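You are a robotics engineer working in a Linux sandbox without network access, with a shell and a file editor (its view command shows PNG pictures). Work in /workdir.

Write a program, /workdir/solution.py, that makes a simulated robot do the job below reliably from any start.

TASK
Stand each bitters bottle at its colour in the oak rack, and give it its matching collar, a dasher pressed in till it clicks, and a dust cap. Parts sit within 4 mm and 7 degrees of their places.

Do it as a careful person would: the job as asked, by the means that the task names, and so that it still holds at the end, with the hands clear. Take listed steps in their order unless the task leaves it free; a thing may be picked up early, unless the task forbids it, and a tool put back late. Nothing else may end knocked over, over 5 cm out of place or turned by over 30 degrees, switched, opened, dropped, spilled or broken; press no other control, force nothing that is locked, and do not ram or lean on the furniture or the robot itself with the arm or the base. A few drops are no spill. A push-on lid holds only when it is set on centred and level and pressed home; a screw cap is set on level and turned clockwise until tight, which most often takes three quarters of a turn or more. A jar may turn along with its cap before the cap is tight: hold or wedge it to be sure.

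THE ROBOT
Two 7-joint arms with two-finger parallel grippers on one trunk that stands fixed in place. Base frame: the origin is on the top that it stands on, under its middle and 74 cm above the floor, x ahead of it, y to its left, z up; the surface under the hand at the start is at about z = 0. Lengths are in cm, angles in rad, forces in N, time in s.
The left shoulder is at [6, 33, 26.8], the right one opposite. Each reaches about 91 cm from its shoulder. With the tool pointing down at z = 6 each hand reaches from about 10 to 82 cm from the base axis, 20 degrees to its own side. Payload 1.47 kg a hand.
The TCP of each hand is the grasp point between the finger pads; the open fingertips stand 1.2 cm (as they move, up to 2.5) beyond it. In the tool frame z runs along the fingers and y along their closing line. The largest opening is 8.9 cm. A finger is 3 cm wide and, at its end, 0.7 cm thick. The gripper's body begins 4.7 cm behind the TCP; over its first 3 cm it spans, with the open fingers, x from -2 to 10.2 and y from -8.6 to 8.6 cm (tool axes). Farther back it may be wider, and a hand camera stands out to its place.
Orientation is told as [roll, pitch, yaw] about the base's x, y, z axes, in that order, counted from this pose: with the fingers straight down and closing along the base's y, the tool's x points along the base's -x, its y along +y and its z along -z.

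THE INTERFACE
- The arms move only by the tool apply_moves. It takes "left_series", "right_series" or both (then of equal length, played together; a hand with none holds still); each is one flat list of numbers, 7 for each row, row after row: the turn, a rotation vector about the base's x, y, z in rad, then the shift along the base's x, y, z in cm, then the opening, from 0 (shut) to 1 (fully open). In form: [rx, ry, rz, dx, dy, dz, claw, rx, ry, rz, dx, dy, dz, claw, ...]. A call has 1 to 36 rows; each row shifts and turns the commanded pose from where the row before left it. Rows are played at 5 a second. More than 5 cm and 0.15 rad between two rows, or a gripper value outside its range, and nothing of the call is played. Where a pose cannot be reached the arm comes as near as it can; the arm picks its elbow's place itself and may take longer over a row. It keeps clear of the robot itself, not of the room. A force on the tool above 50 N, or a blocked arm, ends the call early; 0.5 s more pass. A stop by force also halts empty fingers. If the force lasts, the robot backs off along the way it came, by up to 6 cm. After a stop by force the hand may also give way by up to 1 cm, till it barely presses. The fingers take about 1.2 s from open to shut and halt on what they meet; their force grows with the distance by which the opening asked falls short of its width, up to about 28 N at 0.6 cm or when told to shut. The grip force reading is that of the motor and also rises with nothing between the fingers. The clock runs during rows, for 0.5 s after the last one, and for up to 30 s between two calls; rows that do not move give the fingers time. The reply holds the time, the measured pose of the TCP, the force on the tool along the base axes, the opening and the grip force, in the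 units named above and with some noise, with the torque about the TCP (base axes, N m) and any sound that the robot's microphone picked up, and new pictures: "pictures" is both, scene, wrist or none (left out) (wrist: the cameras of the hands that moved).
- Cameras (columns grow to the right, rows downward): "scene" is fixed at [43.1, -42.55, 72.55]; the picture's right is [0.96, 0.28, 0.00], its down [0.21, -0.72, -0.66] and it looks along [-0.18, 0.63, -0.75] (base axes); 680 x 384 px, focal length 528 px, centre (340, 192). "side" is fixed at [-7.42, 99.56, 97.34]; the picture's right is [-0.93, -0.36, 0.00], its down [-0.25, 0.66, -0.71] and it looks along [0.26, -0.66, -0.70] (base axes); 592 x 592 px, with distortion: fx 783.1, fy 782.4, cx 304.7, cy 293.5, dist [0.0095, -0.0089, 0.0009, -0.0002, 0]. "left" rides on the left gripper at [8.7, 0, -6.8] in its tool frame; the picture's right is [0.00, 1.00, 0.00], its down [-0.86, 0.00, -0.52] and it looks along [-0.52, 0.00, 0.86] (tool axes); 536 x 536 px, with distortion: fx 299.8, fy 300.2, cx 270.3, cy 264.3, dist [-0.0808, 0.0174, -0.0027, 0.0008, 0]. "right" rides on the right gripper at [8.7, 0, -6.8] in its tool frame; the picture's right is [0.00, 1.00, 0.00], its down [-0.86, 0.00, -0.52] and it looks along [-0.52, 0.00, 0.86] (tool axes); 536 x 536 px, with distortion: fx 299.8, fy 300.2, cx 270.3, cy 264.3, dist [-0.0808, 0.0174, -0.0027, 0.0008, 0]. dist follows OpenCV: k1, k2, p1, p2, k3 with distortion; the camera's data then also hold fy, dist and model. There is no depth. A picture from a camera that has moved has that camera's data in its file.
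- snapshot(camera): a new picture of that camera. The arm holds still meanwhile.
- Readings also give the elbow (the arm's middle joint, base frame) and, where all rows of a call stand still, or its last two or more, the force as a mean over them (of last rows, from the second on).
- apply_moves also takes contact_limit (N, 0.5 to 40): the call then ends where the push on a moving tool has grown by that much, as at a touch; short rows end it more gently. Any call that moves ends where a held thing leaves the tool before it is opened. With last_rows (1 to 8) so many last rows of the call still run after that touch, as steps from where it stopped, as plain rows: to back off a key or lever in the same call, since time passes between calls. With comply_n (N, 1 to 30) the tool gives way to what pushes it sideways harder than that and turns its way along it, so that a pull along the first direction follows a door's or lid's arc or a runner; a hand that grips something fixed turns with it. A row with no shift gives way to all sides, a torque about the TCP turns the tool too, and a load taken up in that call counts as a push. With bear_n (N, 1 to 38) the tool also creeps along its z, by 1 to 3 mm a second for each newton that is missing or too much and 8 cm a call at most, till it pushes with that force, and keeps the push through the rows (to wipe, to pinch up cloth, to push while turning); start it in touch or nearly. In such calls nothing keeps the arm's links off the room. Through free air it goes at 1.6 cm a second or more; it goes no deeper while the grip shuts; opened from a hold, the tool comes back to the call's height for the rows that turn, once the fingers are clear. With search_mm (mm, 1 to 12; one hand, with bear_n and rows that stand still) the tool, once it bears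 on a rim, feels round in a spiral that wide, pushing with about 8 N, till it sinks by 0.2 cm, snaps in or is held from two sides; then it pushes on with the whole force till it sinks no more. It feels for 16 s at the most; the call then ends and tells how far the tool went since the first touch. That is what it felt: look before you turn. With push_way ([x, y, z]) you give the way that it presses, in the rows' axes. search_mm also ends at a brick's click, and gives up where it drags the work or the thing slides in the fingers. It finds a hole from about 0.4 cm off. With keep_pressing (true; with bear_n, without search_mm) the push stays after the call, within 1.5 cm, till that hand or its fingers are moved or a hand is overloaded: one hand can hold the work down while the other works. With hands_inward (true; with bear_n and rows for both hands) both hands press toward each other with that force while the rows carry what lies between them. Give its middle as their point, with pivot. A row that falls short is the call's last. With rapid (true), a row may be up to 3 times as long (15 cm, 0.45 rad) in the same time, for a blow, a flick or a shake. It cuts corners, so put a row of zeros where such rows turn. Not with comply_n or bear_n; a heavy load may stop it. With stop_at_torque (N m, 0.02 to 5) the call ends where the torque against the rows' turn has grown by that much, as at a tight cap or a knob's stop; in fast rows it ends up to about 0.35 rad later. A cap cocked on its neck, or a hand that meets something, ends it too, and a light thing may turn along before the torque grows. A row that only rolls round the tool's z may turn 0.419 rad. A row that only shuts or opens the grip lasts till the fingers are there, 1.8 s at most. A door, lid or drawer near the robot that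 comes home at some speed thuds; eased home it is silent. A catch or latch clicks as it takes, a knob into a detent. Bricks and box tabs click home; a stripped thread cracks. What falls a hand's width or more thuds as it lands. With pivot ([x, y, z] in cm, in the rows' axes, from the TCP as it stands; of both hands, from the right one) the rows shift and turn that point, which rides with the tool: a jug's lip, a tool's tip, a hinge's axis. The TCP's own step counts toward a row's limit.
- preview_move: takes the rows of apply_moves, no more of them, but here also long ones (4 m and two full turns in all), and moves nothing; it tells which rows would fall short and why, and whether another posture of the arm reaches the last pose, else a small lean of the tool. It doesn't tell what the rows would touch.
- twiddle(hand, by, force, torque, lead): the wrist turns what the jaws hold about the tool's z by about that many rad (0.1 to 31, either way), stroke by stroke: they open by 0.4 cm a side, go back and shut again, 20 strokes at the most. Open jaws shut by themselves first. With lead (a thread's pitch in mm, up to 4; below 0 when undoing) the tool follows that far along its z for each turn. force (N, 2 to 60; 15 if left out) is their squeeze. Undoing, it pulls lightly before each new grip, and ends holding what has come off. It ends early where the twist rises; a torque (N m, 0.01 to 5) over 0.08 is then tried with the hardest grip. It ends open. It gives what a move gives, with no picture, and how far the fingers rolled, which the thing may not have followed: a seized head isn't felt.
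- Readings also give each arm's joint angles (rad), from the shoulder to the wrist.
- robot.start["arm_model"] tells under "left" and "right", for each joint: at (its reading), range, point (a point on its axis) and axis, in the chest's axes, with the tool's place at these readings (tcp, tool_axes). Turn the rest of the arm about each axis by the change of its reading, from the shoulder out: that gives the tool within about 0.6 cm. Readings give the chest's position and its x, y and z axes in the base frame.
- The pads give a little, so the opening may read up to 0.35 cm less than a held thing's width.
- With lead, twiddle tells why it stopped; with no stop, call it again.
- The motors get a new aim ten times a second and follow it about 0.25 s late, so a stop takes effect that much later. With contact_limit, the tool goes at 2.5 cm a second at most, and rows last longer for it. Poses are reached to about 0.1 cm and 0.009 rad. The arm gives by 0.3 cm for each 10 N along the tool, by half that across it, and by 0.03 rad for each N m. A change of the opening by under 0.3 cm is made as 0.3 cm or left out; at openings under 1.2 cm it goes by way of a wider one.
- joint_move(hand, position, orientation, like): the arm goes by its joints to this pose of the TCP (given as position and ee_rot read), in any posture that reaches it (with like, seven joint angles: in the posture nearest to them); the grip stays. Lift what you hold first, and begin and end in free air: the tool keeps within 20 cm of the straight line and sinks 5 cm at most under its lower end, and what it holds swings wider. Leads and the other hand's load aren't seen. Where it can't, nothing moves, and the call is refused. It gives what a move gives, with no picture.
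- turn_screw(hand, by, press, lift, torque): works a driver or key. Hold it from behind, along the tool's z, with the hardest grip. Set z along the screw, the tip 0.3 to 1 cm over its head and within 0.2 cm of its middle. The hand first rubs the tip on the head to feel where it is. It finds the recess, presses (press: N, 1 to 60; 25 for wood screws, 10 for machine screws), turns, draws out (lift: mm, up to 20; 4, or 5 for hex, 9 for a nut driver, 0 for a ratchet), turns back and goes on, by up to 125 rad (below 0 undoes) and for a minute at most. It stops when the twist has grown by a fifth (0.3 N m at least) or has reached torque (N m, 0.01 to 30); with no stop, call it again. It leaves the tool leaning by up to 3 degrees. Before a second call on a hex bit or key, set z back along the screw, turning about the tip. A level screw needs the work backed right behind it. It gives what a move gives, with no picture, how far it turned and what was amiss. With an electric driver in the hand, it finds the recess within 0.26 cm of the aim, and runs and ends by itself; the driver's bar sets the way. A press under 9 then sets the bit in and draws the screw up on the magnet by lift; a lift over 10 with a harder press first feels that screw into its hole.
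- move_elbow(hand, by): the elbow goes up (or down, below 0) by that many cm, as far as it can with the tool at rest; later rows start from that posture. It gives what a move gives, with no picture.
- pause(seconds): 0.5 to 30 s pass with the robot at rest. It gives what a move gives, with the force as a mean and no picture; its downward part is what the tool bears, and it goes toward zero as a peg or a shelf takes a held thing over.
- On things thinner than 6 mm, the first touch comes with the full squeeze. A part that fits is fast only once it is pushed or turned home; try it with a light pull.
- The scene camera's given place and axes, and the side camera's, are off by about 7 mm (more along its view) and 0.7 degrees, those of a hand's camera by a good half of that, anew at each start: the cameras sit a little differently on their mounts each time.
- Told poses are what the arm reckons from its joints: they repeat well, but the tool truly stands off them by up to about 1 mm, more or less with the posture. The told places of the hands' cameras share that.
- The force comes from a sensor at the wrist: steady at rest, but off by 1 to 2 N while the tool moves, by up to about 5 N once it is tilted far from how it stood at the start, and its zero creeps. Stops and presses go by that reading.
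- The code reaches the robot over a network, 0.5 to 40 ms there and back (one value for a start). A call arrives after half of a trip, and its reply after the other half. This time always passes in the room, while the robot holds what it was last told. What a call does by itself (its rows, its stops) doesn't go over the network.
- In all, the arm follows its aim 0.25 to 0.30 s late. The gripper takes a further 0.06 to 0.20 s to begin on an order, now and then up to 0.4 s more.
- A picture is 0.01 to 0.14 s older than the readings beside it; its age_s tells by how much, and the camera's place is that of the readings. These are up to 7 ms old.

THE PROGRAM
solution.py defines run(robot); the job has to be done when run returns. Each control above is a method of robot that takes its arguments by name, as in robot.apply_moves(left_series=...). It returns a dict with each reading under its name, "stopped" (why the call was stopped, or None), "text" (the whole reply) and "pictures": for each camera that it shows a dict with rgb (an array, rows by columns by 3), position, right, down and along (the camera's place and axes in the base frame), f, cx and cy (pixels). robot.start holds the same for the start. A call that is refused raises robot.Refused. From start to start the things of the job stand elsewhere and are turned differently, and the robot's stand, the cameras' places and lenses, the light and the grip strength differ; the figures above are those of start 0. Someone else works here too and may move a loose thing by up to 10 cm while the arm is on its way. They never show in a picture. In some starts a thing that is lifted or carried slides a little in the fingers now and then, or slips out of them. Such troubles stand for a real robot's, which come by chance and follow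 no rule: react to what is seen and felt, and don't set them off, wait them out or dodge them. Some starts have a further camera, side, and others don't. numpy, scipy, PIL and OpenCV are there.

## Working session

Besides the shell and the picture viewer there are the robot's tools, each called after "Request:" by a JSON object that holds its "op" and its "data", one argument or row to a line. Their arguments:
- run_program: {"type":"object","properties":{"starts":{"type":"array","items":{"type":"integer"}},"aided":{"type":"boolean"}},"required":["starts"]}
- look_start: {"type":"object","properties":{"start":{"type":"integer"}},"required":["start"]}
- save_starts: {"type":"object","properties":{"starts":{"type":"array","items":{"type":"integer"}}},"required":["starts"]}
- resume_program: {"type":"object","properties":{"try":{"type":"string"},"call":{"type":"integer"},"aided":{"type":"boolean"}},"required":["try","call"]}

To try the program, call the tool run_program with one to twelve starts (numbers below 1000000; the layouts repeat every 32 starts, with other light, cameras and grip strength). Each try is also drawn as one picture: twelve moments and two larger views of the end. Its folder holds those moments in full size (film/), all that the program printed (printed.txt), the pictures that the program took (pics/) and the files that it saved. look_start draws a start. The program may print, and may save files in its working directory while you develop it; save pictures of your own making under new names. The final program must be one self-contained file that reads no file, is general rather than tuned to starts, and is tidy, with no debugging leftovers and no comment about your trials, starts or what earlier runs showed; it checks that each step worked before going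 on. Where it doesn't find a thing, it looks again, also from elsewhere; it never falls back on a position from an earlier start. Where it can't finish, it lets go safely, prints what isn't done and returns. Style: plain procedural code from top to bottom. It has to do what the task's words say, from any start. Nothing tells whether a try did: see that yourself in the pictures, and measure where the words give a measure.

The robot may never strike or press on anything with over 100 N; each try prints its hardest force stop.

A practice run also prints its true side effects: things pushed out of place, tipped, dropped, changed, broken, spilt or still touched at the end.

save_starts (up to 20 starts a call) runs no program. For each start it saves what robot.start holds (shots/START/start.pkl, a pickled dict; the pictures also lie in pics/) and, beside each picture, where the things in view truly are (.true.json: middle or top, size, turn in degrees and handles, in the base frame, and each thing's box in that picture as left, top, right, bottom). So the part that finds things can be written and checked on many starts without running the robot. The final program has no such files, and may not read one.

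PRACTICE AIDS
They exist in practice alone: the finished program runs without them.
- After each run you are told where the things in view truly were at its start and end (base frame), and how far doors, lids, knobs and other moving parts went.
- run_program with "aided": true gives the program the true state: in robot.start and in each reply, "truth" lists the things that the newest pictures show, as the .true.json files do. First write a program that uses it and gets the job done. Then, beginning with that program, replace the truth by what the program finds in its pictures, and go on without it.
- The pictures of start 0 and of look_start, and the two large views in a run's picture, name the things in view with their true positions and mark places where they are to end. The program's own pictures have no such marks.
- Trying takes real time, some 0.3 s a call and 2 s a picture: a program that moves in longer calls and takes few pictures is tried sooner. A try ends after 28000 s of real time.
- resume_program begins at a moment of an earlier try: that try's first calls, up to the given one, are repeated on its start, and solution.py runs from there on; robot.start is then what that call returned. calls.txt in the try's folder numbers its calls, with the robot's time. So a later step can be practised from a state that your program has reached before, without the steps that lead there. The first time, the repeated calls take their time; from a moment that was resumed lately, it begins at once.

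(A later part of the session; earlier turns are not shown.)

View /workdir/dev/scenes0.png

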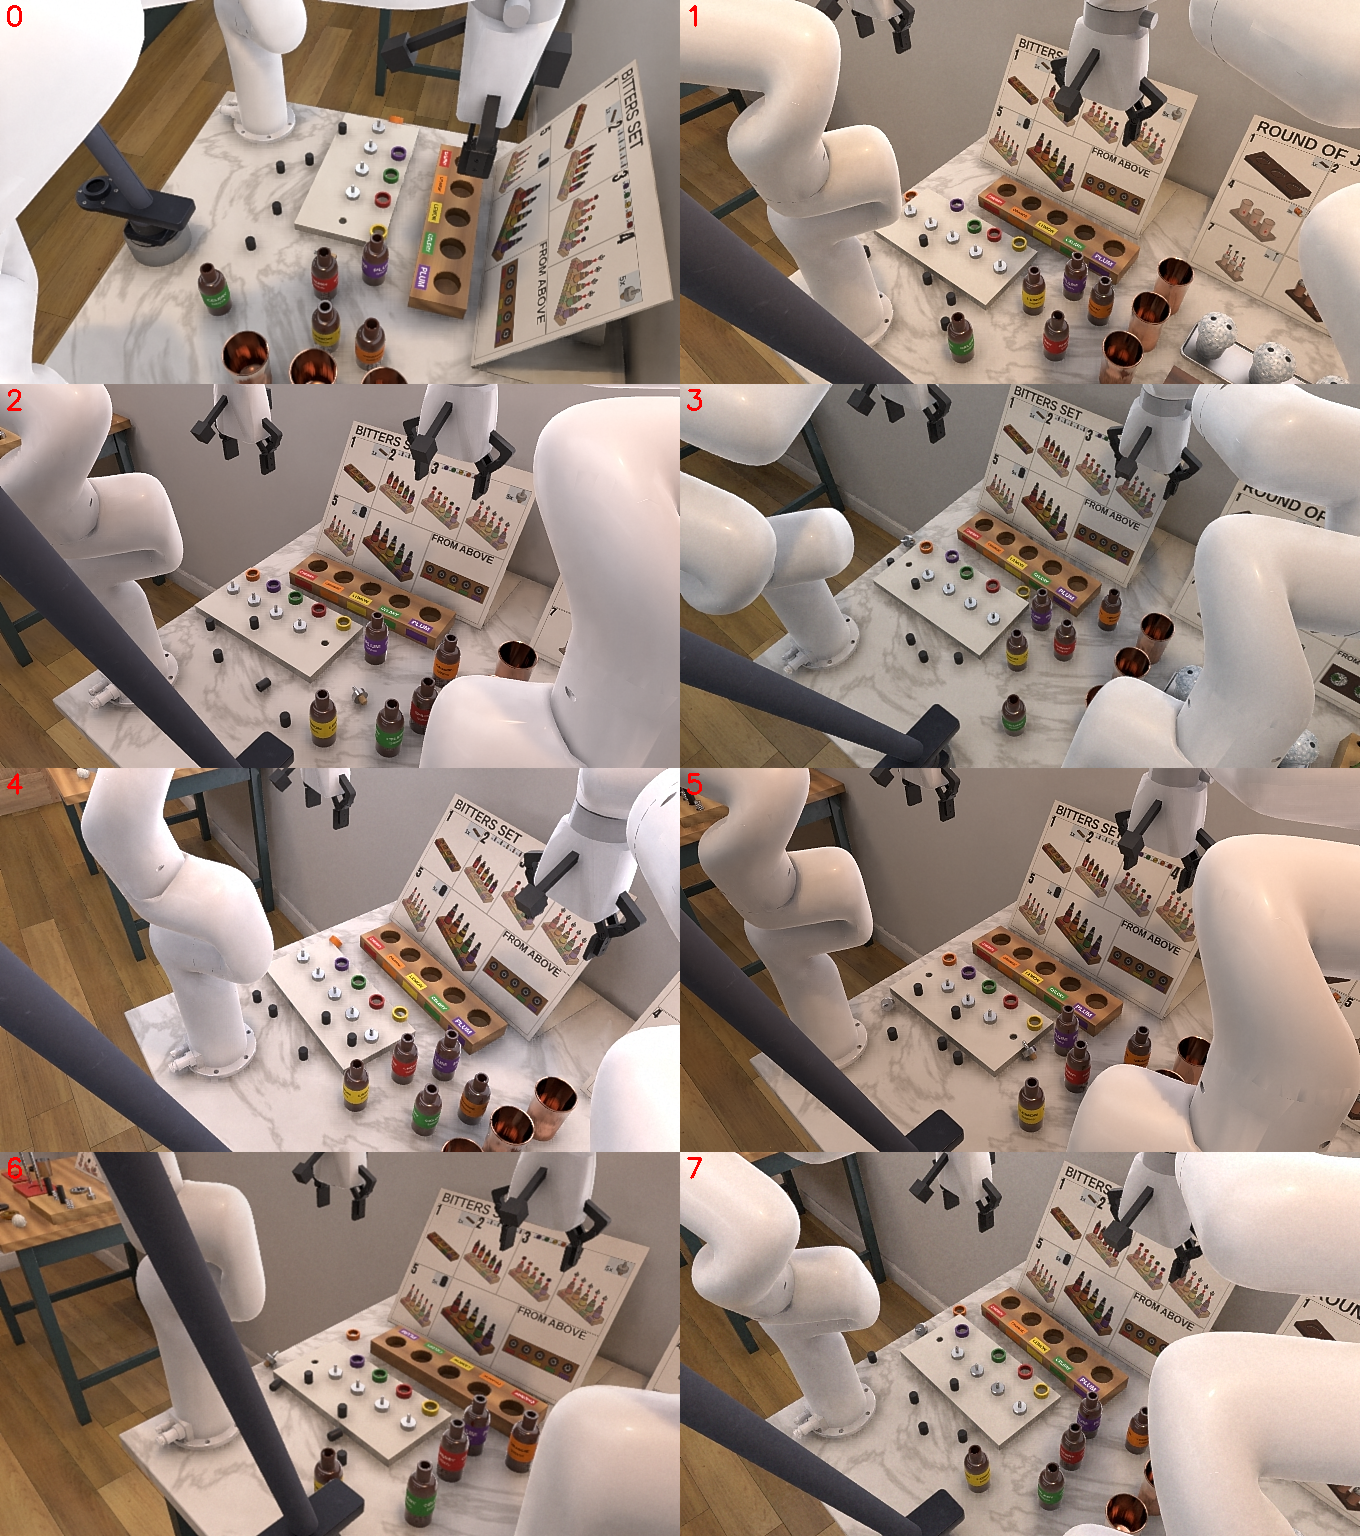

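View /workdir/dev/scenes1.png

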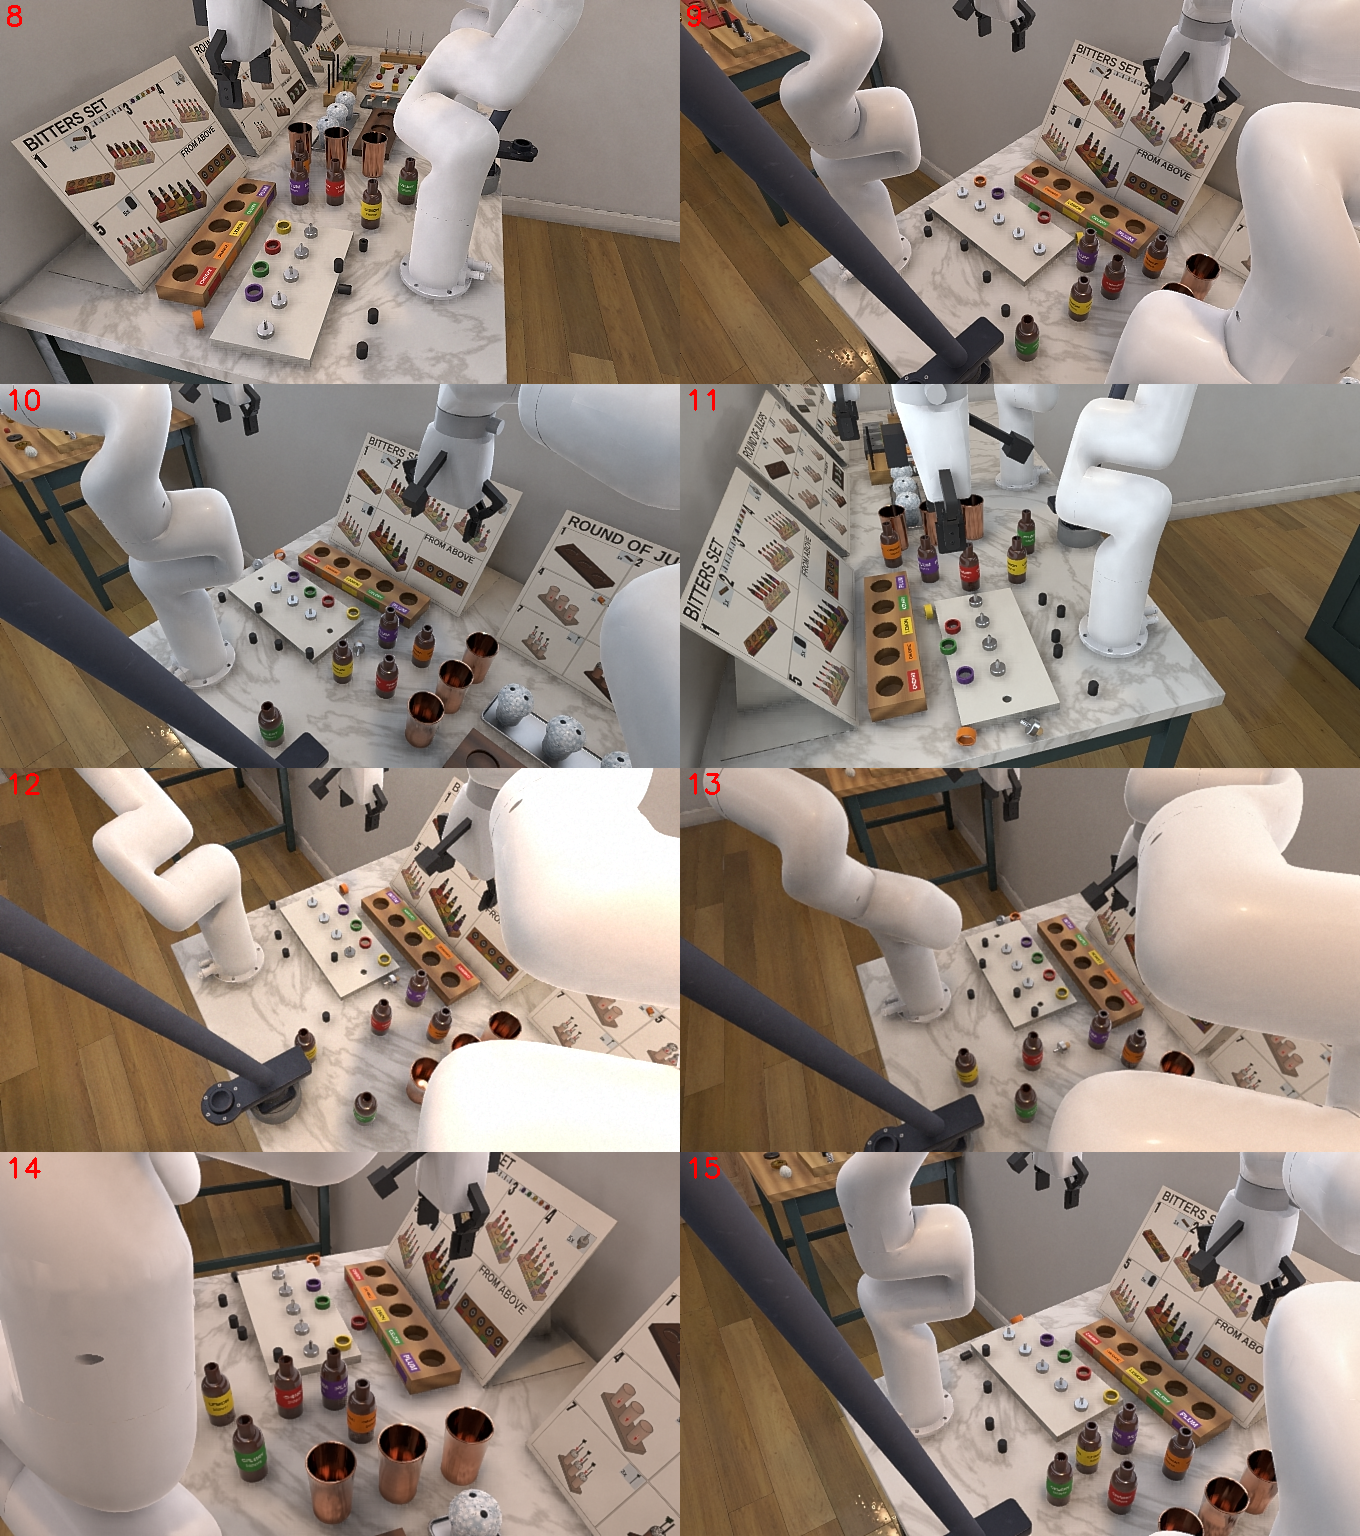

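View /workdir/dev/scenes2.png

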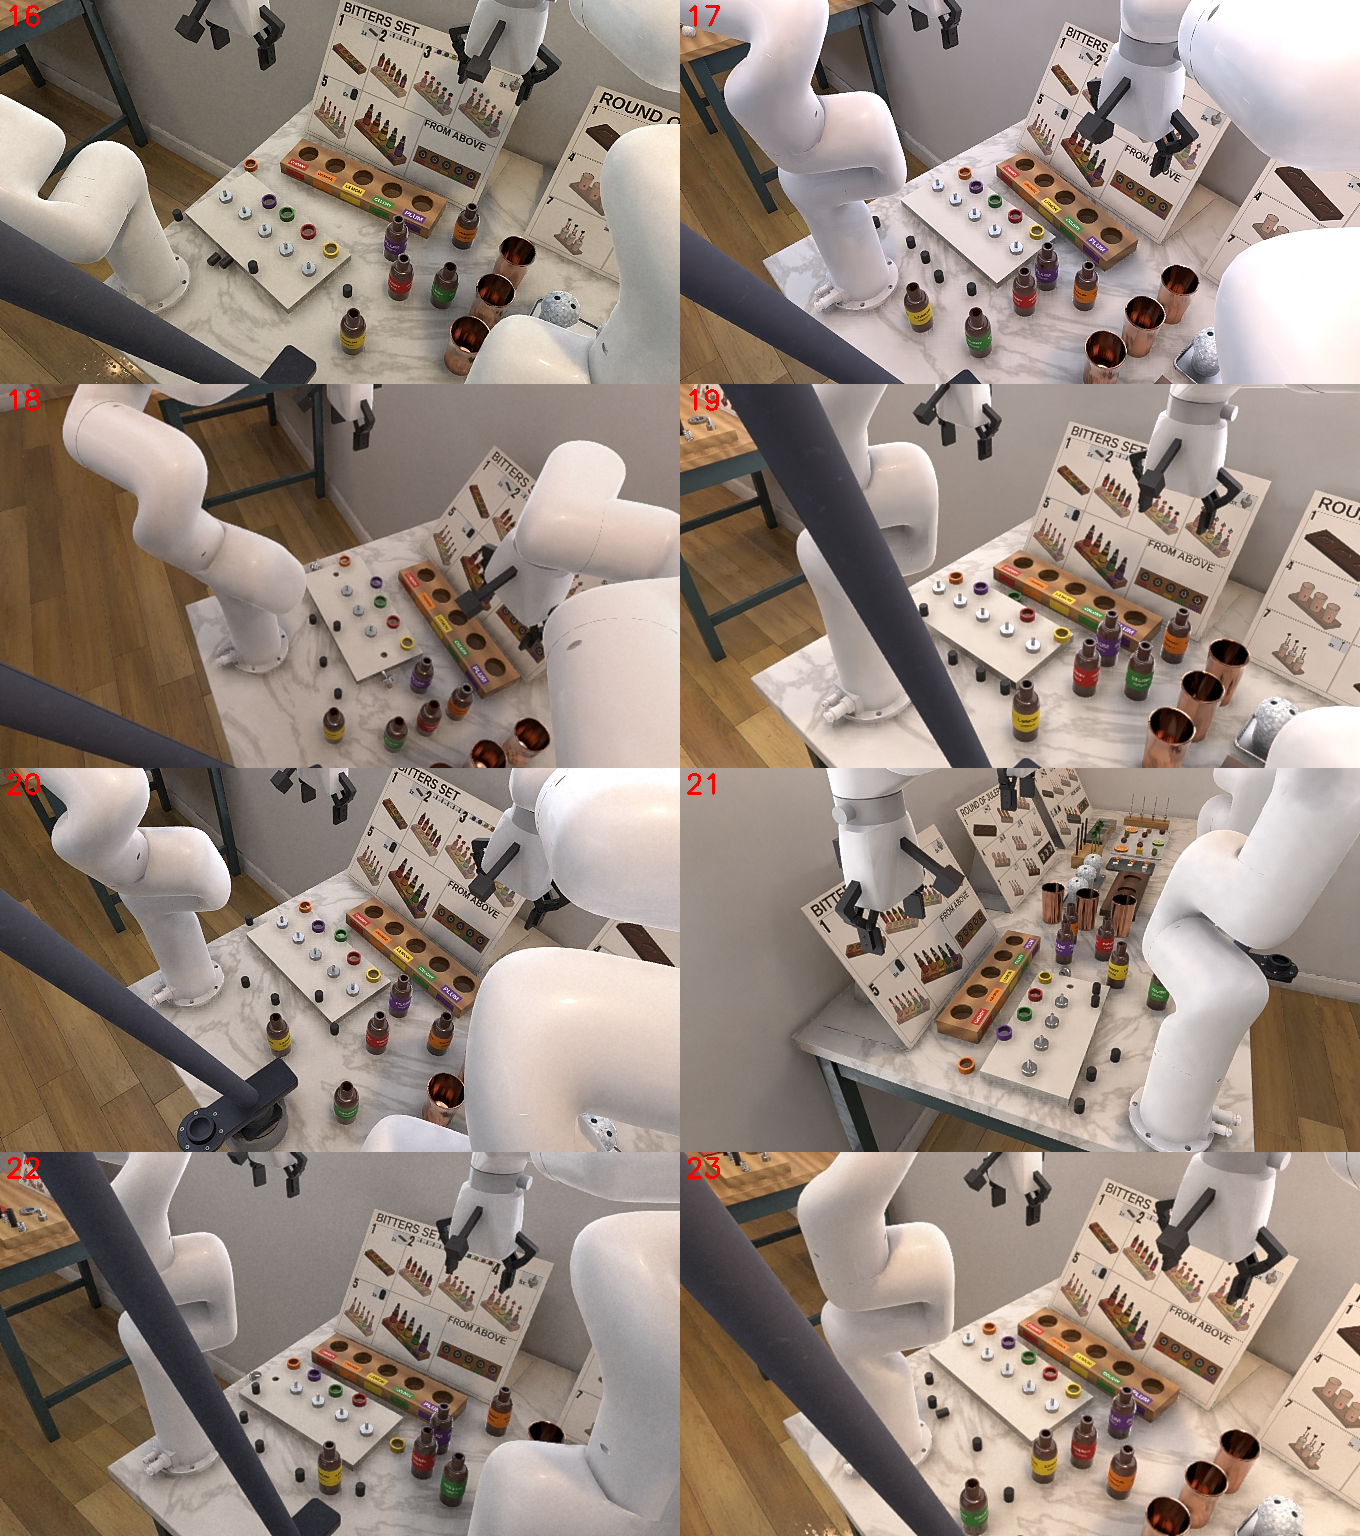

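View /workdir/dev/scenes3.png

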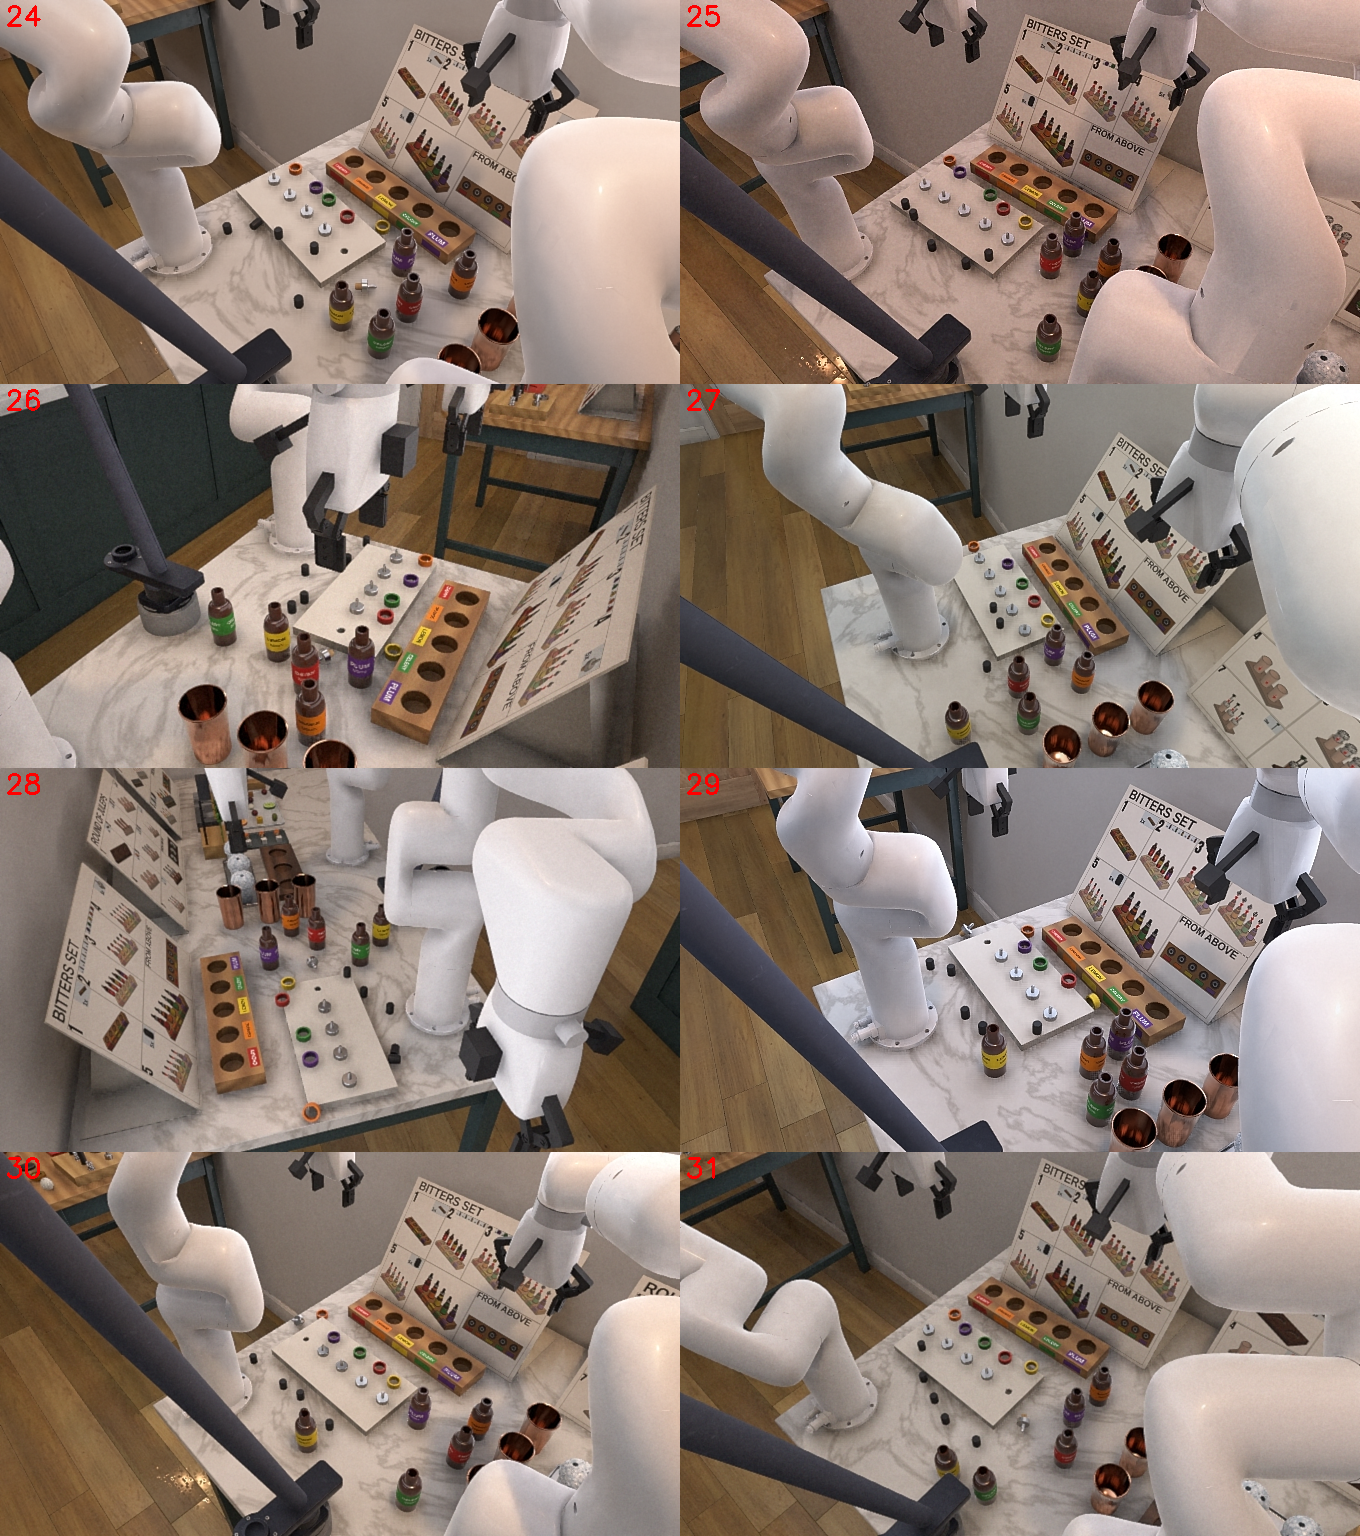

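```bash
cd /workdir && cat > solution.py <<'E'
import numpy as np, cv2, json, time
from scipy.spatial.transform import Rotation as Rot
R0=np.diag([-1.,1.,-1.])
def rot_of(e): return Rot.from_euler('xyz',e).as_matrix()@R0
def run(robot):
    S={'r':robot.start}
    def pose(h):
        r=S['r']; return np.array(r[h+'_position']),rot_of(r[h+'_ee_rot'])
    def go(h,p,R,g=1.0,pics=None):
        p0,Rr=pose(h)
        d=np.array(p)-p0; w=Rot.from_matrix(R@Rr.T).as_rotvec()
        n=int(max(1,np.ceil(np.linalg.norm(d)/4),np.ceil(np.linalg.norm(w)/0.12)))
        rows=list(np.r_[w/n,d/n,g])*n
        kw={h+'_series':[float(x) for x in rows]}
        if pics: kw['pictures']=pics
        t=time.time()
        S['r']=robot.apply_moves(**kw)
        print('go',h,np.round(p,2),'->',S['r'][h+'_position'],S['r'][h+'_ee_rot'],S['r']['stopped'],S['r']['t'],round(time.time()-t,2))
        return S['r']
    def ori(pitch=0,yaw=0): return Rot.from_euler('z',yaw).as_matrix()@Rot.from_euler('y',pitch).as_matrix()@R0
    print(robot.start.keys()); print(robot.start.get('truth'))
    print([a for a in dir(robot) if not a.startswith('_')])
    r=go('right',[40,-25,35],ori())
    print(r['text'])
    r=go('left',[38,14,28],ori(-0.5),pics='wrist')
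    print(r['text'])
    r=go('left',[32,18,24],ori(0.54),pics='wrist')
    print(r.get('truth'))
    r=go('left',[32,24,9],ori(0.0),pics='wrist')
    r=go('left',[31,22,6.5],ori(0.0),pics='wrist')
    r=go('left',[26,22,20],ori(0.0),pics='wrist')
    r=go('left',[24,18,9],ori(0.0),pics='wrist')
    r=go('left',[28,10,20],ori(0.0),pics='wrist')
    r=go('left',[30,2,20],ori(0.0),pics='wrist')
    r=go('left',[45,14,15],ori(0.0),pics='wrist')
    r=go('left',[48,14,20],ori(-0.4),pics='wrist')
    r=robot.snapshot(camera='scene')
    print(r.keys(), r['text'])
E
```

```text
(no output)
```

Request:
{"op": "run_program", "data": {
  "starts": [2],
  "aided": true
}}

```text
start 2: the program ran to its end; ended at 17 s after 12 calls; force stops 0; side effects: none; picture: runs/003_start2/film.png
truly, at the start (base frame, cm): oak bitters rack middle [46.0, 13.5, 1.7], turned -87.0 degrees; red bitters bottle middle [27.9, -10.1, 5.2], turned -179.0 degrees; red collar middle [36.3, 18.3, 2.5], turned -89.0 degrees; black dust cap middle [21.7, 33.1, 1.1], turned 109.0 degrees; orange bitters bottle middle [37.9, -8.4, 5.2], turned -76.0 degrees; orange collar middle [36.1, 36.3, 2.5], turned -89.0 degrees; black dust cap middle [17.2, 25.7, 1.1], turned -42.0 degrees; yellow bitters bottle middle [16.6, 0.6, 5.2], turned -101.0 degrees; yellow collar middle [36.4, 12.3, 2.5], turned -89.0 degrees; black dust cap middle [26.0, 25.3, 2.9], turned -120.0 degrees; green bitters bottle middle [21.3, -8.1, 5.2], turned -25.0 degrees; green collar middle [36.3, 24.3, 2.5], turned -89.0 degrees; black dust cap middle [17.7, 14.8, 0.8], turned 83.0 degrees; purple bitters bottle middle [35.0, 3.9, 5.2], turned -79.0 degrees; purple collar middle [36.2, 30.3, 2.5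], turned -89.0 degrees; black dust cap middle [14.7, 7.0, 1.1], turned -26.0 degrees
truly, at the end (base frame, cm): oak bitters rack middle [46.0, 13.5, 1.7], turned -87.0 degrees; red bitters bottle middle [27.9, -10.1, 5.2], turned -179.0 degrees; red collar middle [36.3, 18.3, 2.5], turned -89.0 degrees; black dust cap middle [21.7, 33.1, 1.1], turned 109.0 degrees; orange bitters bottle middle [37.9, -8.4, 5.2], turned -76.0 degrees; orange collar middle [36.1, 36.3, 2.5], turned -89.0 degrees; black dust cap middle [17.2, 25.7, 1.1], turned -42.0 degrees; yellow bitters bottle middle [16.6, 0.6, 5.2], turned -101.0 degrees; yellow collar middle [36.4, 12.3, 2.5], turned -89.0 degrees; black dust cap middle [26.0, 25.3, 2.9], turned -120.0 degrees; green bitters bottle middle [21.3, -8.1, 5.2], turned -25.0 degrees; green collar middle [36.3, 24.3, 2.5], turned -89.0 degrees; black dust cap middle [17.7, 14.8, 0.8], turned 83.0 degrees; purple bitters bottle middle [35.0, 3.9, 5.2], turned -79.0 degrees; purple collar middle [36.2, 30.3, 2.5], turned -89.0 degrees; black dust cap middle [14.7, 7.0, 1.1], turned -26.0 degrees
0, 'foot_top_z': [1.8, 3.1]}, {'name': 'black dust cap', 'centre': [21.7, 33.1, 1.1], 'size': [1.7, 1.7, 2.2], 'yaw': 109.0, 'tilt': 0, 'foot_top_z': [0.0, 2.2]}, {'name': 'orange bitters bottle', 'centre': [37.9, -8.4, 5.2], 'size': [4.0, 4.0, 10.4], 'yaw': -76.0, 'tilt': 0, 'foot_top_z': [0.0, 10.4]}, {'name': 'orange collar', 'centre': [36.1, 36.3, 2.5], 'size': [2.9, 2.9, 1.3], 'yaw': -89.0, 'tilt': 0, 'foot_top_z': [1.8, 3.1]}, {'name': 'black dust cap', 'centre': [17.2, 25.7, 1.1], 'size': [1.7, 1.7, 2.2], 'yaw': -42.0, 'tilt': 0, 'foot_top_z': [0.0, 2.2]}, {'name': 'yellow bitters bottle', 'centre': [16.6, 0.6, 5.2], 'size': [4.0, 4.0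, 10.4], 'yaw': -101.0, 'tilt': 0, 'foot_top_z': [0.0, 10.4]}, {'name': 'yellow collar', 'centre': [36.4, 12.3, 2.5], 'size': [2.9, 2.9, 1.3], 'yaw': -89.0, 'tilt': 0, 'foot_top_z': [1.8, 3.1]}, {'name': 'black dust cap', 'centre': [26.0, 25.3, 2.9], 'size': [1.7, 1.7, 2.2], 'yaw': -120.0, 'tilt': 0, 'foot_top_z': [1.8, 4.0]}, {'name': 'green bitters bottle', 'centre': [21.3, -8.1, 5.2], 'size': [4.0, 4.0, 10.4], 'yaw': -25.0, 'tilt': 0, 'foot_top_z': [0.0, 10.4]}, {'name': 'green collar', 'centre': [36.3, 24.3, 2.5], 'size': [2.9, 2.9, 1.3], 'yaw': -89.0, 'tilt': 0, 'foot_top_z': [1.8, 3.1]}, {'name': 'black dust cap', 'centre': [17.7, 14.8, 0.8], 'size': [1.7, 1.7, 2.2], 'yaw': 83.0, 'tilt': 90, 'foot_top_z': [-0.2, 1.9]}, {'name': 'purple bitters bottle', 'centre': [35.0, 3.9, 5.2], 'size': [4.0, 4.0, 10.4], 'yaw': -79.0, 'tilt': 0, 'foot_top_z': [0.0, 10.4]}, {'name': 'purple collar', 'centre': [36.2, 30.3, 2.5], 'size': [2.9, 2.9, 1.3], 'yaw': -89.0, 'tilt': 0, 'foot_top_z': [1.8, 3.1]}, {'name': 'black dust cap', 'centre': [14.7, 7.0, 1.1], 'size': [1.7, 1.7, 2.2], 'yaw': -26.0, 'tilt': 0, 'foot_top_z': [0.0, 2.2]}]
go left [32 24  9] -> [32.04, 23.98, 9.01] [0.0, 0.002, 0.0] None 7.8 1.25
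go left [31.  22.   6.5] -> [30.93, 21.95, 6.51] [0.0, 0.0, 0.0] None 9.1 1.09
go left [26 22 20] -> [26.09, 22.06, 19.99] [-0.001, -0.007, 0.004] None 10.5 1.13
go left [24 18  9] -> [24.32, 18.64, 10.83] [0.007, 0.005, -0.003] None 11.6 1.02
go left [28 10 20] -> [28.04, 10.06, 20.0] [-0.003, 0.0, 0.005] None 13.0 1.13
go left [30  2 20] -> [28.02, 10.09, 19.95] [-0.005, 0.001, 0.005] None 13.8 0.78
go left [45 14 15] -> [45.06, 13.93, 15.02] [-0.005, 0.002, -0.003] None 15.3 1.21
go left [48 14 20] -> [47.91, 14.11, 20.08] [0.004, -0.4, -0.001] None 16.7 1.13
dict_keys(['stopped', 'text', 'taken', 'truth', 'pictures']) taken
```

```bash
cd /workdir; ls -R runs/003_start2 | head -80; cat runs/003_start2/calls.txt; cut -c1-600 runs/003_start2/printed.txt
```

```text
runs/003_start2:
calls.txt
film
film.png
pics
printed.txt
solution.py

runs/003_start2/film:
00_0s.png
01_0s.png
02_6s.png
03_6s.png
04_12s.png
05_12s.png
06_17s.png
07_17s.png
08_17s.png
09_17s.png
10_17s.png
11_17s.png

runs/003_start2/pics:
000_left.json
000_left.png
000_right.json
000_right.png
000_scene.json
000_scene.png
000_side.json
000_side.png
002_left.json
002_left.png
003_left.json
003_left.png
005_left.json
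005_left.png
006_left.json
006_left.png
007_left.json
007_left.png
008_left.json
008_left.png
010_left.json
010_left.png
011_left.json
011_left.png
012_left.json
012_left.png
013_left.json
013_left.png
015_scene.json
015_scene.png
1 2.1 s apply_moves
2 3.9 s apply_moves
3 6.3 s apply_moves
4 7.8 s apply_moves
5 9.1 s apply_moves
6 10.5 s apply_moves
7 11.6 s apply_moves
8 13.0 s apply_moves
9 13.8 s apply_moves
10 15.3 s apply_moves
11 16.7 s apply_moves
12 16.7 s snapshot
dict_keys(['stopped', 'text', 't', 'left_position', 'left_ee_rot', 'left_force', 'left_ft_torque', 'left_grip_width', 'left_grip_force', 'left_joint angles', 'left_elbow', 'right_position', 'right_ee_rot', 'right_force', 'right_ft_torque', 'right_grip_width', 'right_grip_force', 'right_joint angles', 'right_elbow', 'chest position', 'chest axes', 'truth', 'pictures', 'arm_model'])
[{'name': 'oak bitters rack', 'centre': [46.0, 13.5, 1.7], 'size': [34.0, 8.5, 3.4], 'yaw': -87.0, 'tilt': 0, 'foot_top_z': [0.0, 3.4]}, {'name': 'red bitters bottle', 'centre': [27.9, -10.1, 5.2], 'size': [4.0, 4.0, 10.4], 'yaw': -179.0, 'tilt': 0, 'foot_top_z': [0.0, 10.4]}, {'name': 'red collar', 'centre': [36.3, 18.3, 2.5], 'size': [2.9, 2.9, 1.3], 'yaw': -89.0, 'tilt': 0, 'foot_top_z': [1.8, 3.1]}, {'name': 'black dust cap', 'centre': [21.7, 33.1, 1.1], 'size': [1.7, 1.7, 2.2], 'yaw': 109.0, 'tilt': 0, 'foot_top_z': [0.0, 2.2]}, {'name': 'orange bitters bottle', 'centre': [37.9, -8.4, 5.2
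['Refused', 'start']
go right [ 40 -25  35] -> [39.92, -25.01, 34.94] [0.002, 0.0, 0.0] None 2.1 1.07
t: 2.1
left_position: [40.15, 37.5, 26.97]
left_ee_rot: [0.0, 0.0, 0.0]
left_force: [0.1, 0.0, 0.0]
left_ft_torque: [0.0, 0.02, 0.0]
left_grip_width: 8.88
left_grip_force: 0.0
left_joint angles: [-0.986, -0.613, 0.688, 2.337, 0.386, 1.323, 2.646]
left_elbow: [1.31, 19.89, 53.1]
right_position: [39.92, -25.01, 34.94]
right_ee_rot: [0.002, 0.0, 0.0]
right_force: [0.1, -0.3, -0.1]
right_ft_torque: [0.04, 0.01, 0.0]
right_grip_width: 8.88
right_grip_force: 0.0
right_joint angles: [0.271, -0.436, -0.031, 2.114, -0.01, 1.464, -2.899]
right_elbow: [-1.3, -35.2, 55.6]
right joints allow a turn about the tool's z of: [6.283, -0.175]
chest position: [0.01, -0.03, 26.79]
chest axes: [[1.0, -0.0001, 0.0], [0.0001, 1.0, 0.0], [0.0, 0.0, 1.0]]
go left [38 14 28] -> [37.98, 13.9, 27.95] [0.0, -0.499, -0.001] None 3.9 1.32
t: 3.9
left_position: [37.98, 13.9, 27.95]
left_ee_rot: [0.0, -0.499, -0.001]
left_force: [1.1, -0.2, -0.9]
left_ft_torque: [0.04, 0.08, 0.01]
left_grip_width: 8.88
left_grip_force: 0.0
left_joint angles: [-0.574, -1.288, 0.916, 2.56, 0.934, 1.162, 3.007]
left_elbow: [-14.6, 14.7, 38.13]
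right_position: [39.94, -24.98, 34.92]
right_ee_rot: [0.0, 0.0, 0.0]
right_force: [0.2, -0.3, 0.0]
right_ft_torque: [0.04, 0.03, 0.0]
right_grip_width: 8.88
right_grip_force: 0.0
right_joint angles: [0.271, -0.435, -0.031, 2.114, -0.012, 1.464, -2.897]
right_elbow: [-1.3, -35.2, 55.6]
left joints allow a turn about the tool's z of: [6.283, 0.0]
chest position: [0.01, -0.03, 26.79]
chest axes: [[1.0, 0.0, 0.0], [0.0, 1.0, 0.0], [0.0, 0.0, 1.0]]
go left [32 18 24] -> [32.02, 18.13, 24.02] [0.0, 0.538, -0.002] None 6.3 1.61
[{'name': 'oak bitters rack', 'centre': [46.0, 13.5, 1.7], 'size': [34.0, 8.5, 3.4], 'yaw': -87.0, 'tilt': 0, 'foot_top_z': [0.0, 3.4]}, {'name': 'red bitters bottle', 'centre': [27.9, -10.1, 5.2], 'size': [4.0, 4.0, 10.4], 'yaw': -179.0, 'tilt': 0, 'foot_top_z': [0.0, 10.4]}, {'name': 'red collar', 'centre': [36.3, 18.3, 2.5], 'size': [2.9, 2.9, 1.3], 'yaw': -89.0, 'tilt': 0, 'foot_top_z': [1.8, 3.1]}, {'name': 'black dust cap', 'centre': [21.7, 33.1, 1.1], 'size': [1.7, 1.7, 2.2], 'yaw': 109.0, 'tilt': 0, 'foot_top_z': [0.0, 2.2]}, {'name': 'orange bitters bottle', 'centre': [37.9, -8.4, 5.2
go left [32 24  9] -> [32.04, 23.98, 9.01] [0.0, 0.002, 0.0] None 7.8 1.25
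go left [31.  22.   6.5] -> [30.93, 21.95, 6.51] [0.0, 0.0, 0.0] None 9.1 1.09
go left [26 22 20] -> [26.09, 22.06, 19.99] [-0.001, -0.007, 0.004] None 10.5 1.13
go left [24 18  9] -> [24.32, 18.64, 10.83] [0.007, 0.005, -0.003] None 11.6 1.02
go left [28 10 20] -> [28.04, 10.06, 20.0] [-0.003, 0.0, 0.005] None 13.0 1.13
go left [30  2 20] -> [28.02, 10.09, 19.95] [-0.005, 0.001, 0.005] None 13.8 0.78
go left [45 14 15] -> [45.06, 13.93, 15.02] [-0.005, 0.002, -0.003] None 15.3 1.21
go left [48 14 20] -> [47.91, 14.11, 20.08] [0.004, -0.4, -0.001] None 16.7 1.13
dict_keys(['stopped', 'text', 'taken', 'truth', 'pictures']) taken
```

View /workdir/runs/003_start2/film.png

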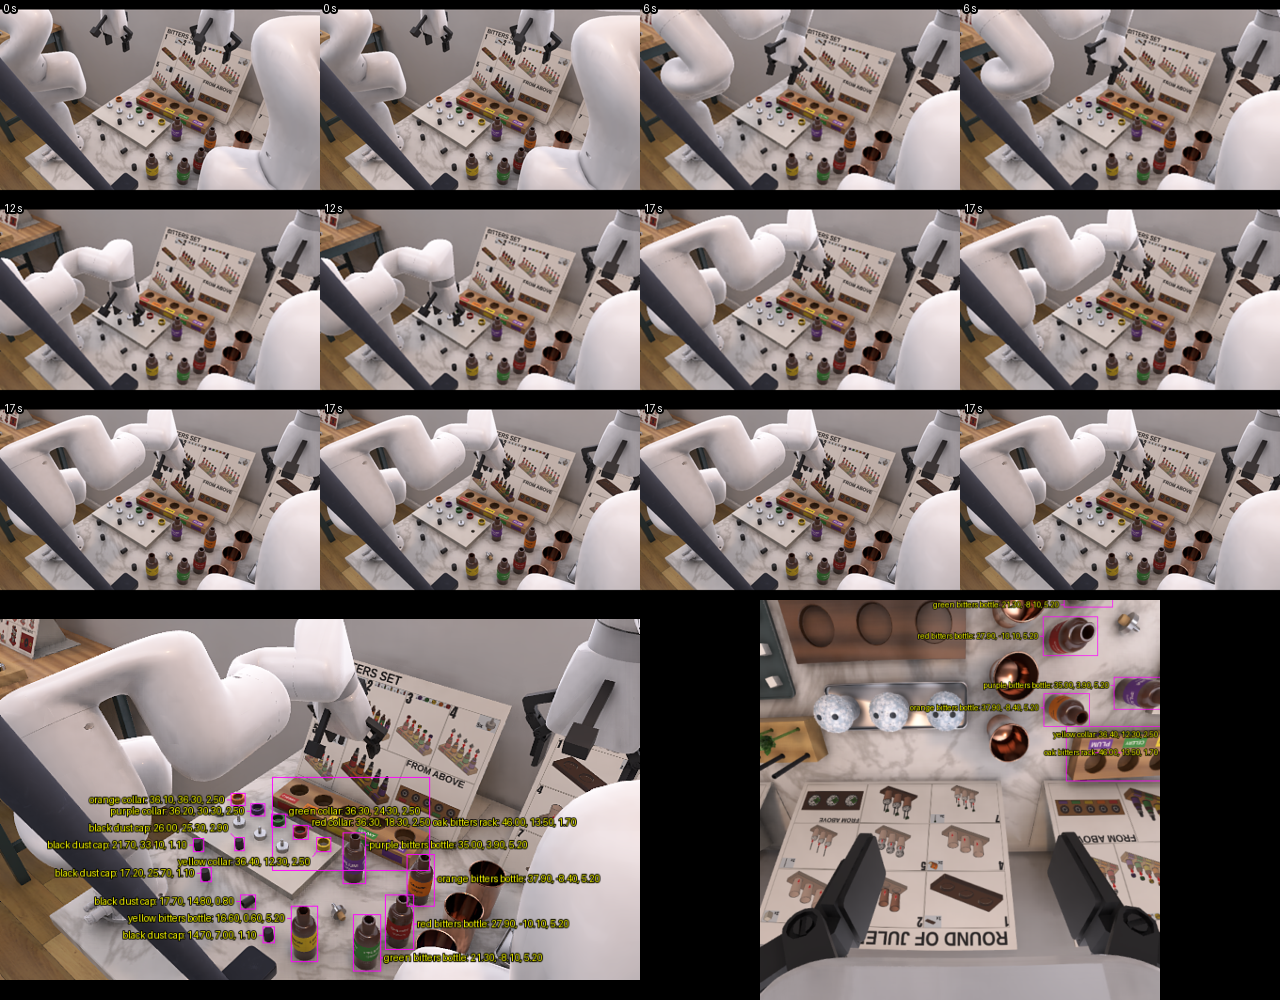

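```bash
cd /workdir && cat > dev/m.py <<'E'
#!/usr/bin/env python3
# montage: m.py out cols scale files...
import sys,cv2,numpy as np,os
out,cols,sc=sys.argv[1],int(sys.argv[2]),float(sys.argv[3])
ims=[]
for f in sys.argv[4:]:
    im=cv2.imread(f)
    if im is None: continue
    im=cv2.resize(im,None,fx=sc,fy=sc,interpolation=cv2.INTER_CUBIC if sc>1 else cv2.INTER_AREA)
    cv2.putText(im,os.path.basename(f)[:-4],(4,16),0,0.5,(0,255,255),1)
    ims.append(im)
h=max(i.shape[0] for i in ims);w=max(i.shape[1] for i in ims)
rows=(len(ims)+cols-1)//cols
M=np.zeros((rows*h,cols*w,3),np.uint8)
for i,im in enumerate(ims): M[(i//cols)*h:(i//cols)*h+im.shape[0],(i%cols)*w:(i%cols)*w+im.shape[1]]=im
cv2.imwrite(out,M)
E
P=runs/003_start2/pics; python3 dev/m.py dev/a.png 3 1 $P/00[235678]_left.png $P/01[023]_left.png
```

```text
(no output)
```

View /workdir/dev/a.png

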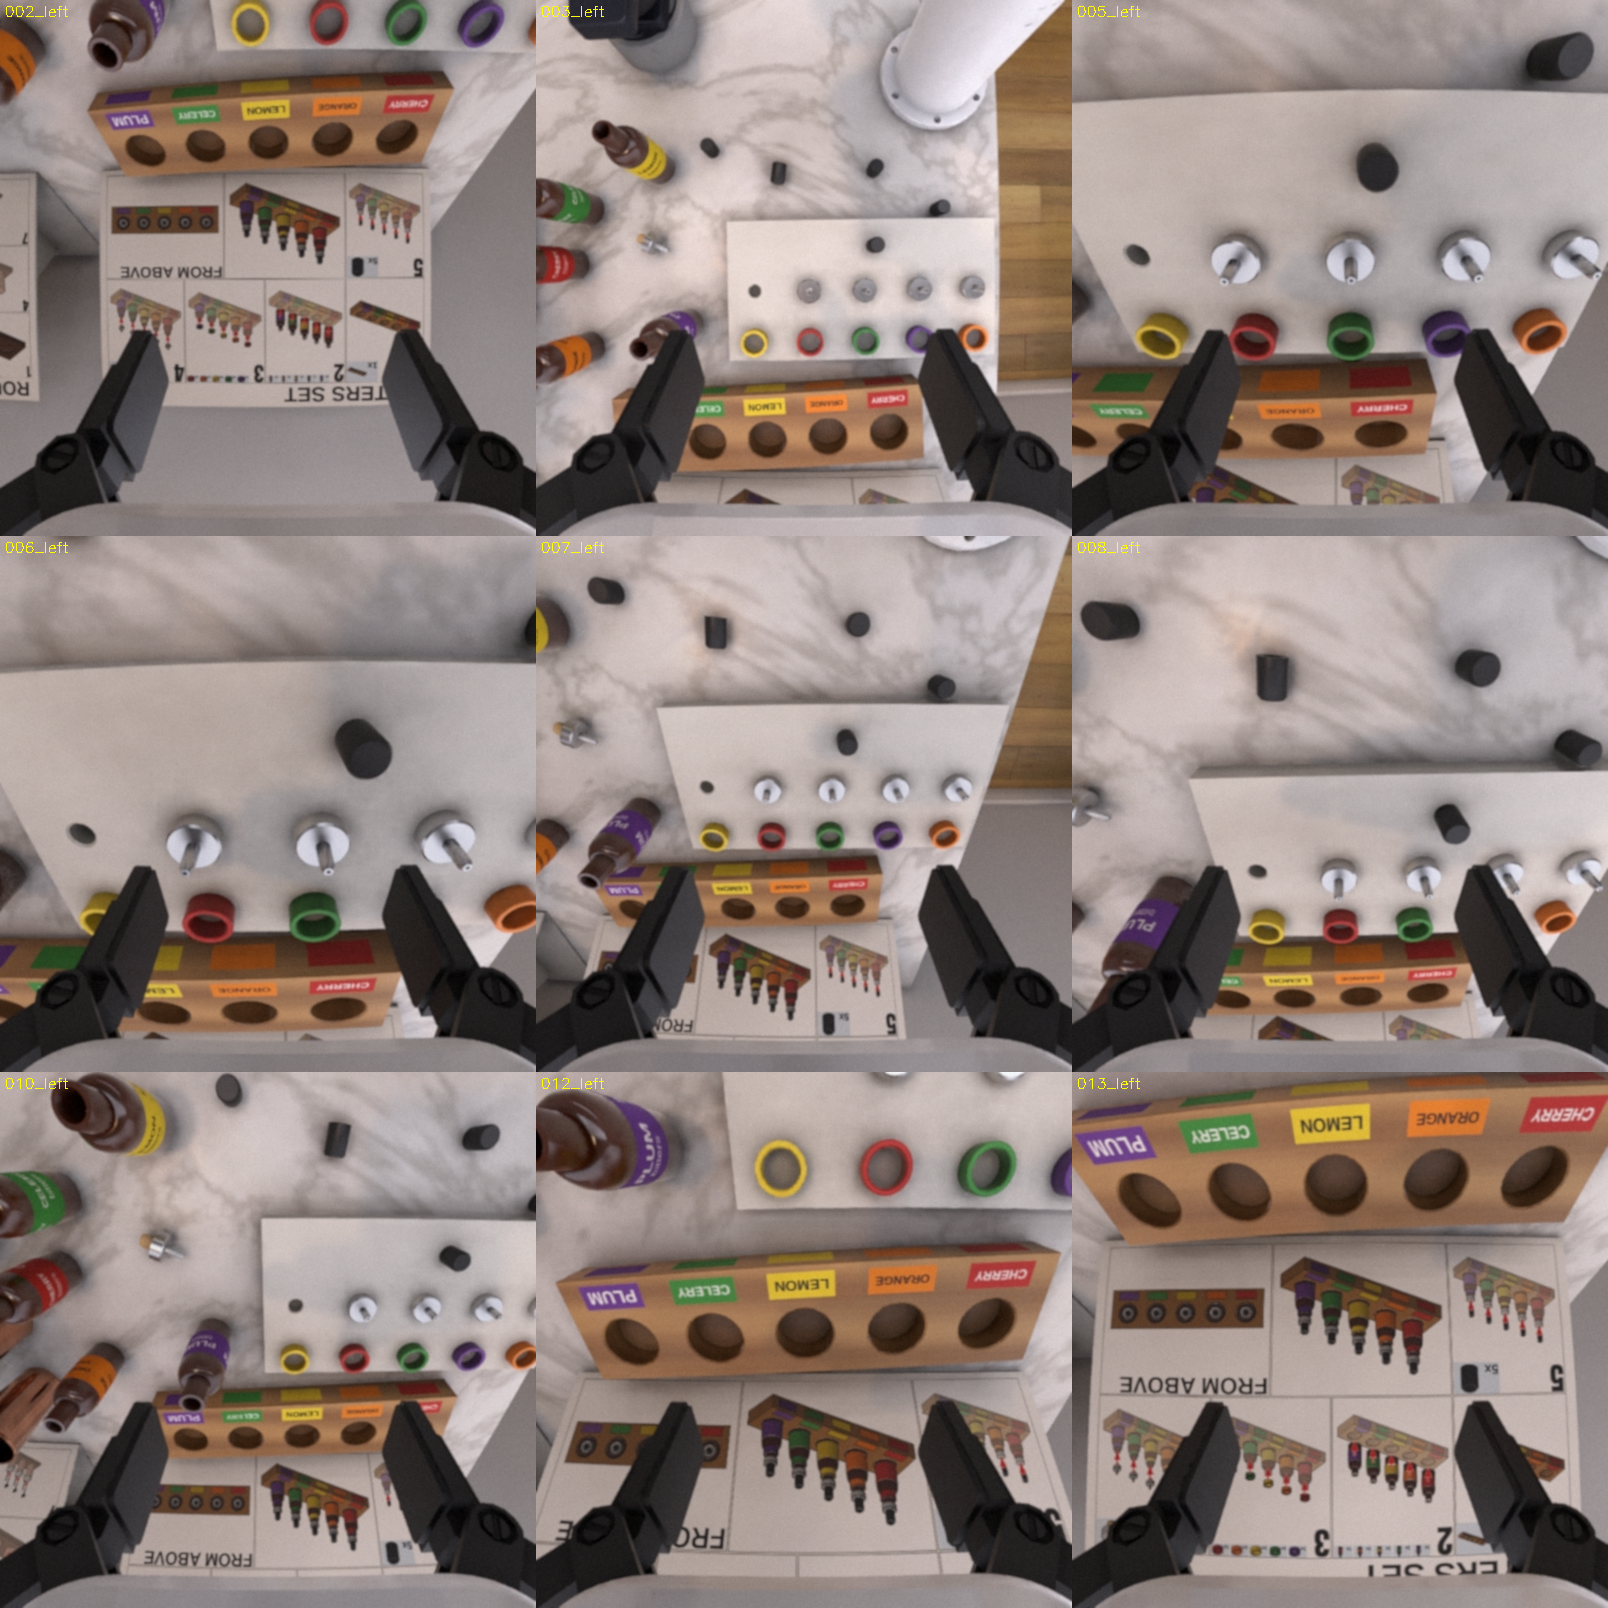

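```bash
cd /workdir && python3 -c "
import cv2,numpy as np
P='runs/003_start2/pics/'
a=cv2.rotate(cv2.imread(P+'013_left.png'),cv2.ROTATE_180)[20:380]
a=cv2.resize(a,None,fx=2.6,fy=2.6,interpolation=cv2.INTER_CUBIC)
b=cv2.resize(cv2.imread(P+'010_left.png')[130:220,115:205],None,fx=5,fy=5,interpolation=cv2.INTER_CUBIC)
c=cv2.resize(cv2.imread(P+'006_left.png')[265:355,400:490],None,fx=5,fy=5,interpolation=cv2.INTER_CUBIC)
d=cv2.resize(cv2.imread(P+'008_left.png')[95:185,155:245],None,fx=5,fy=5,interpolation=cv2.INTER_CUBIC)
r=np.hstack([b,c,d]); M=np.zeros((a.shape[0]+450,a.shape[1],3),np.uint8); M[:a.shape[0]]=a; M[a.shape[0]:,:1350]=r
cv2.imwrite('dev/a.png',M)"
```

```text
(no output)
```

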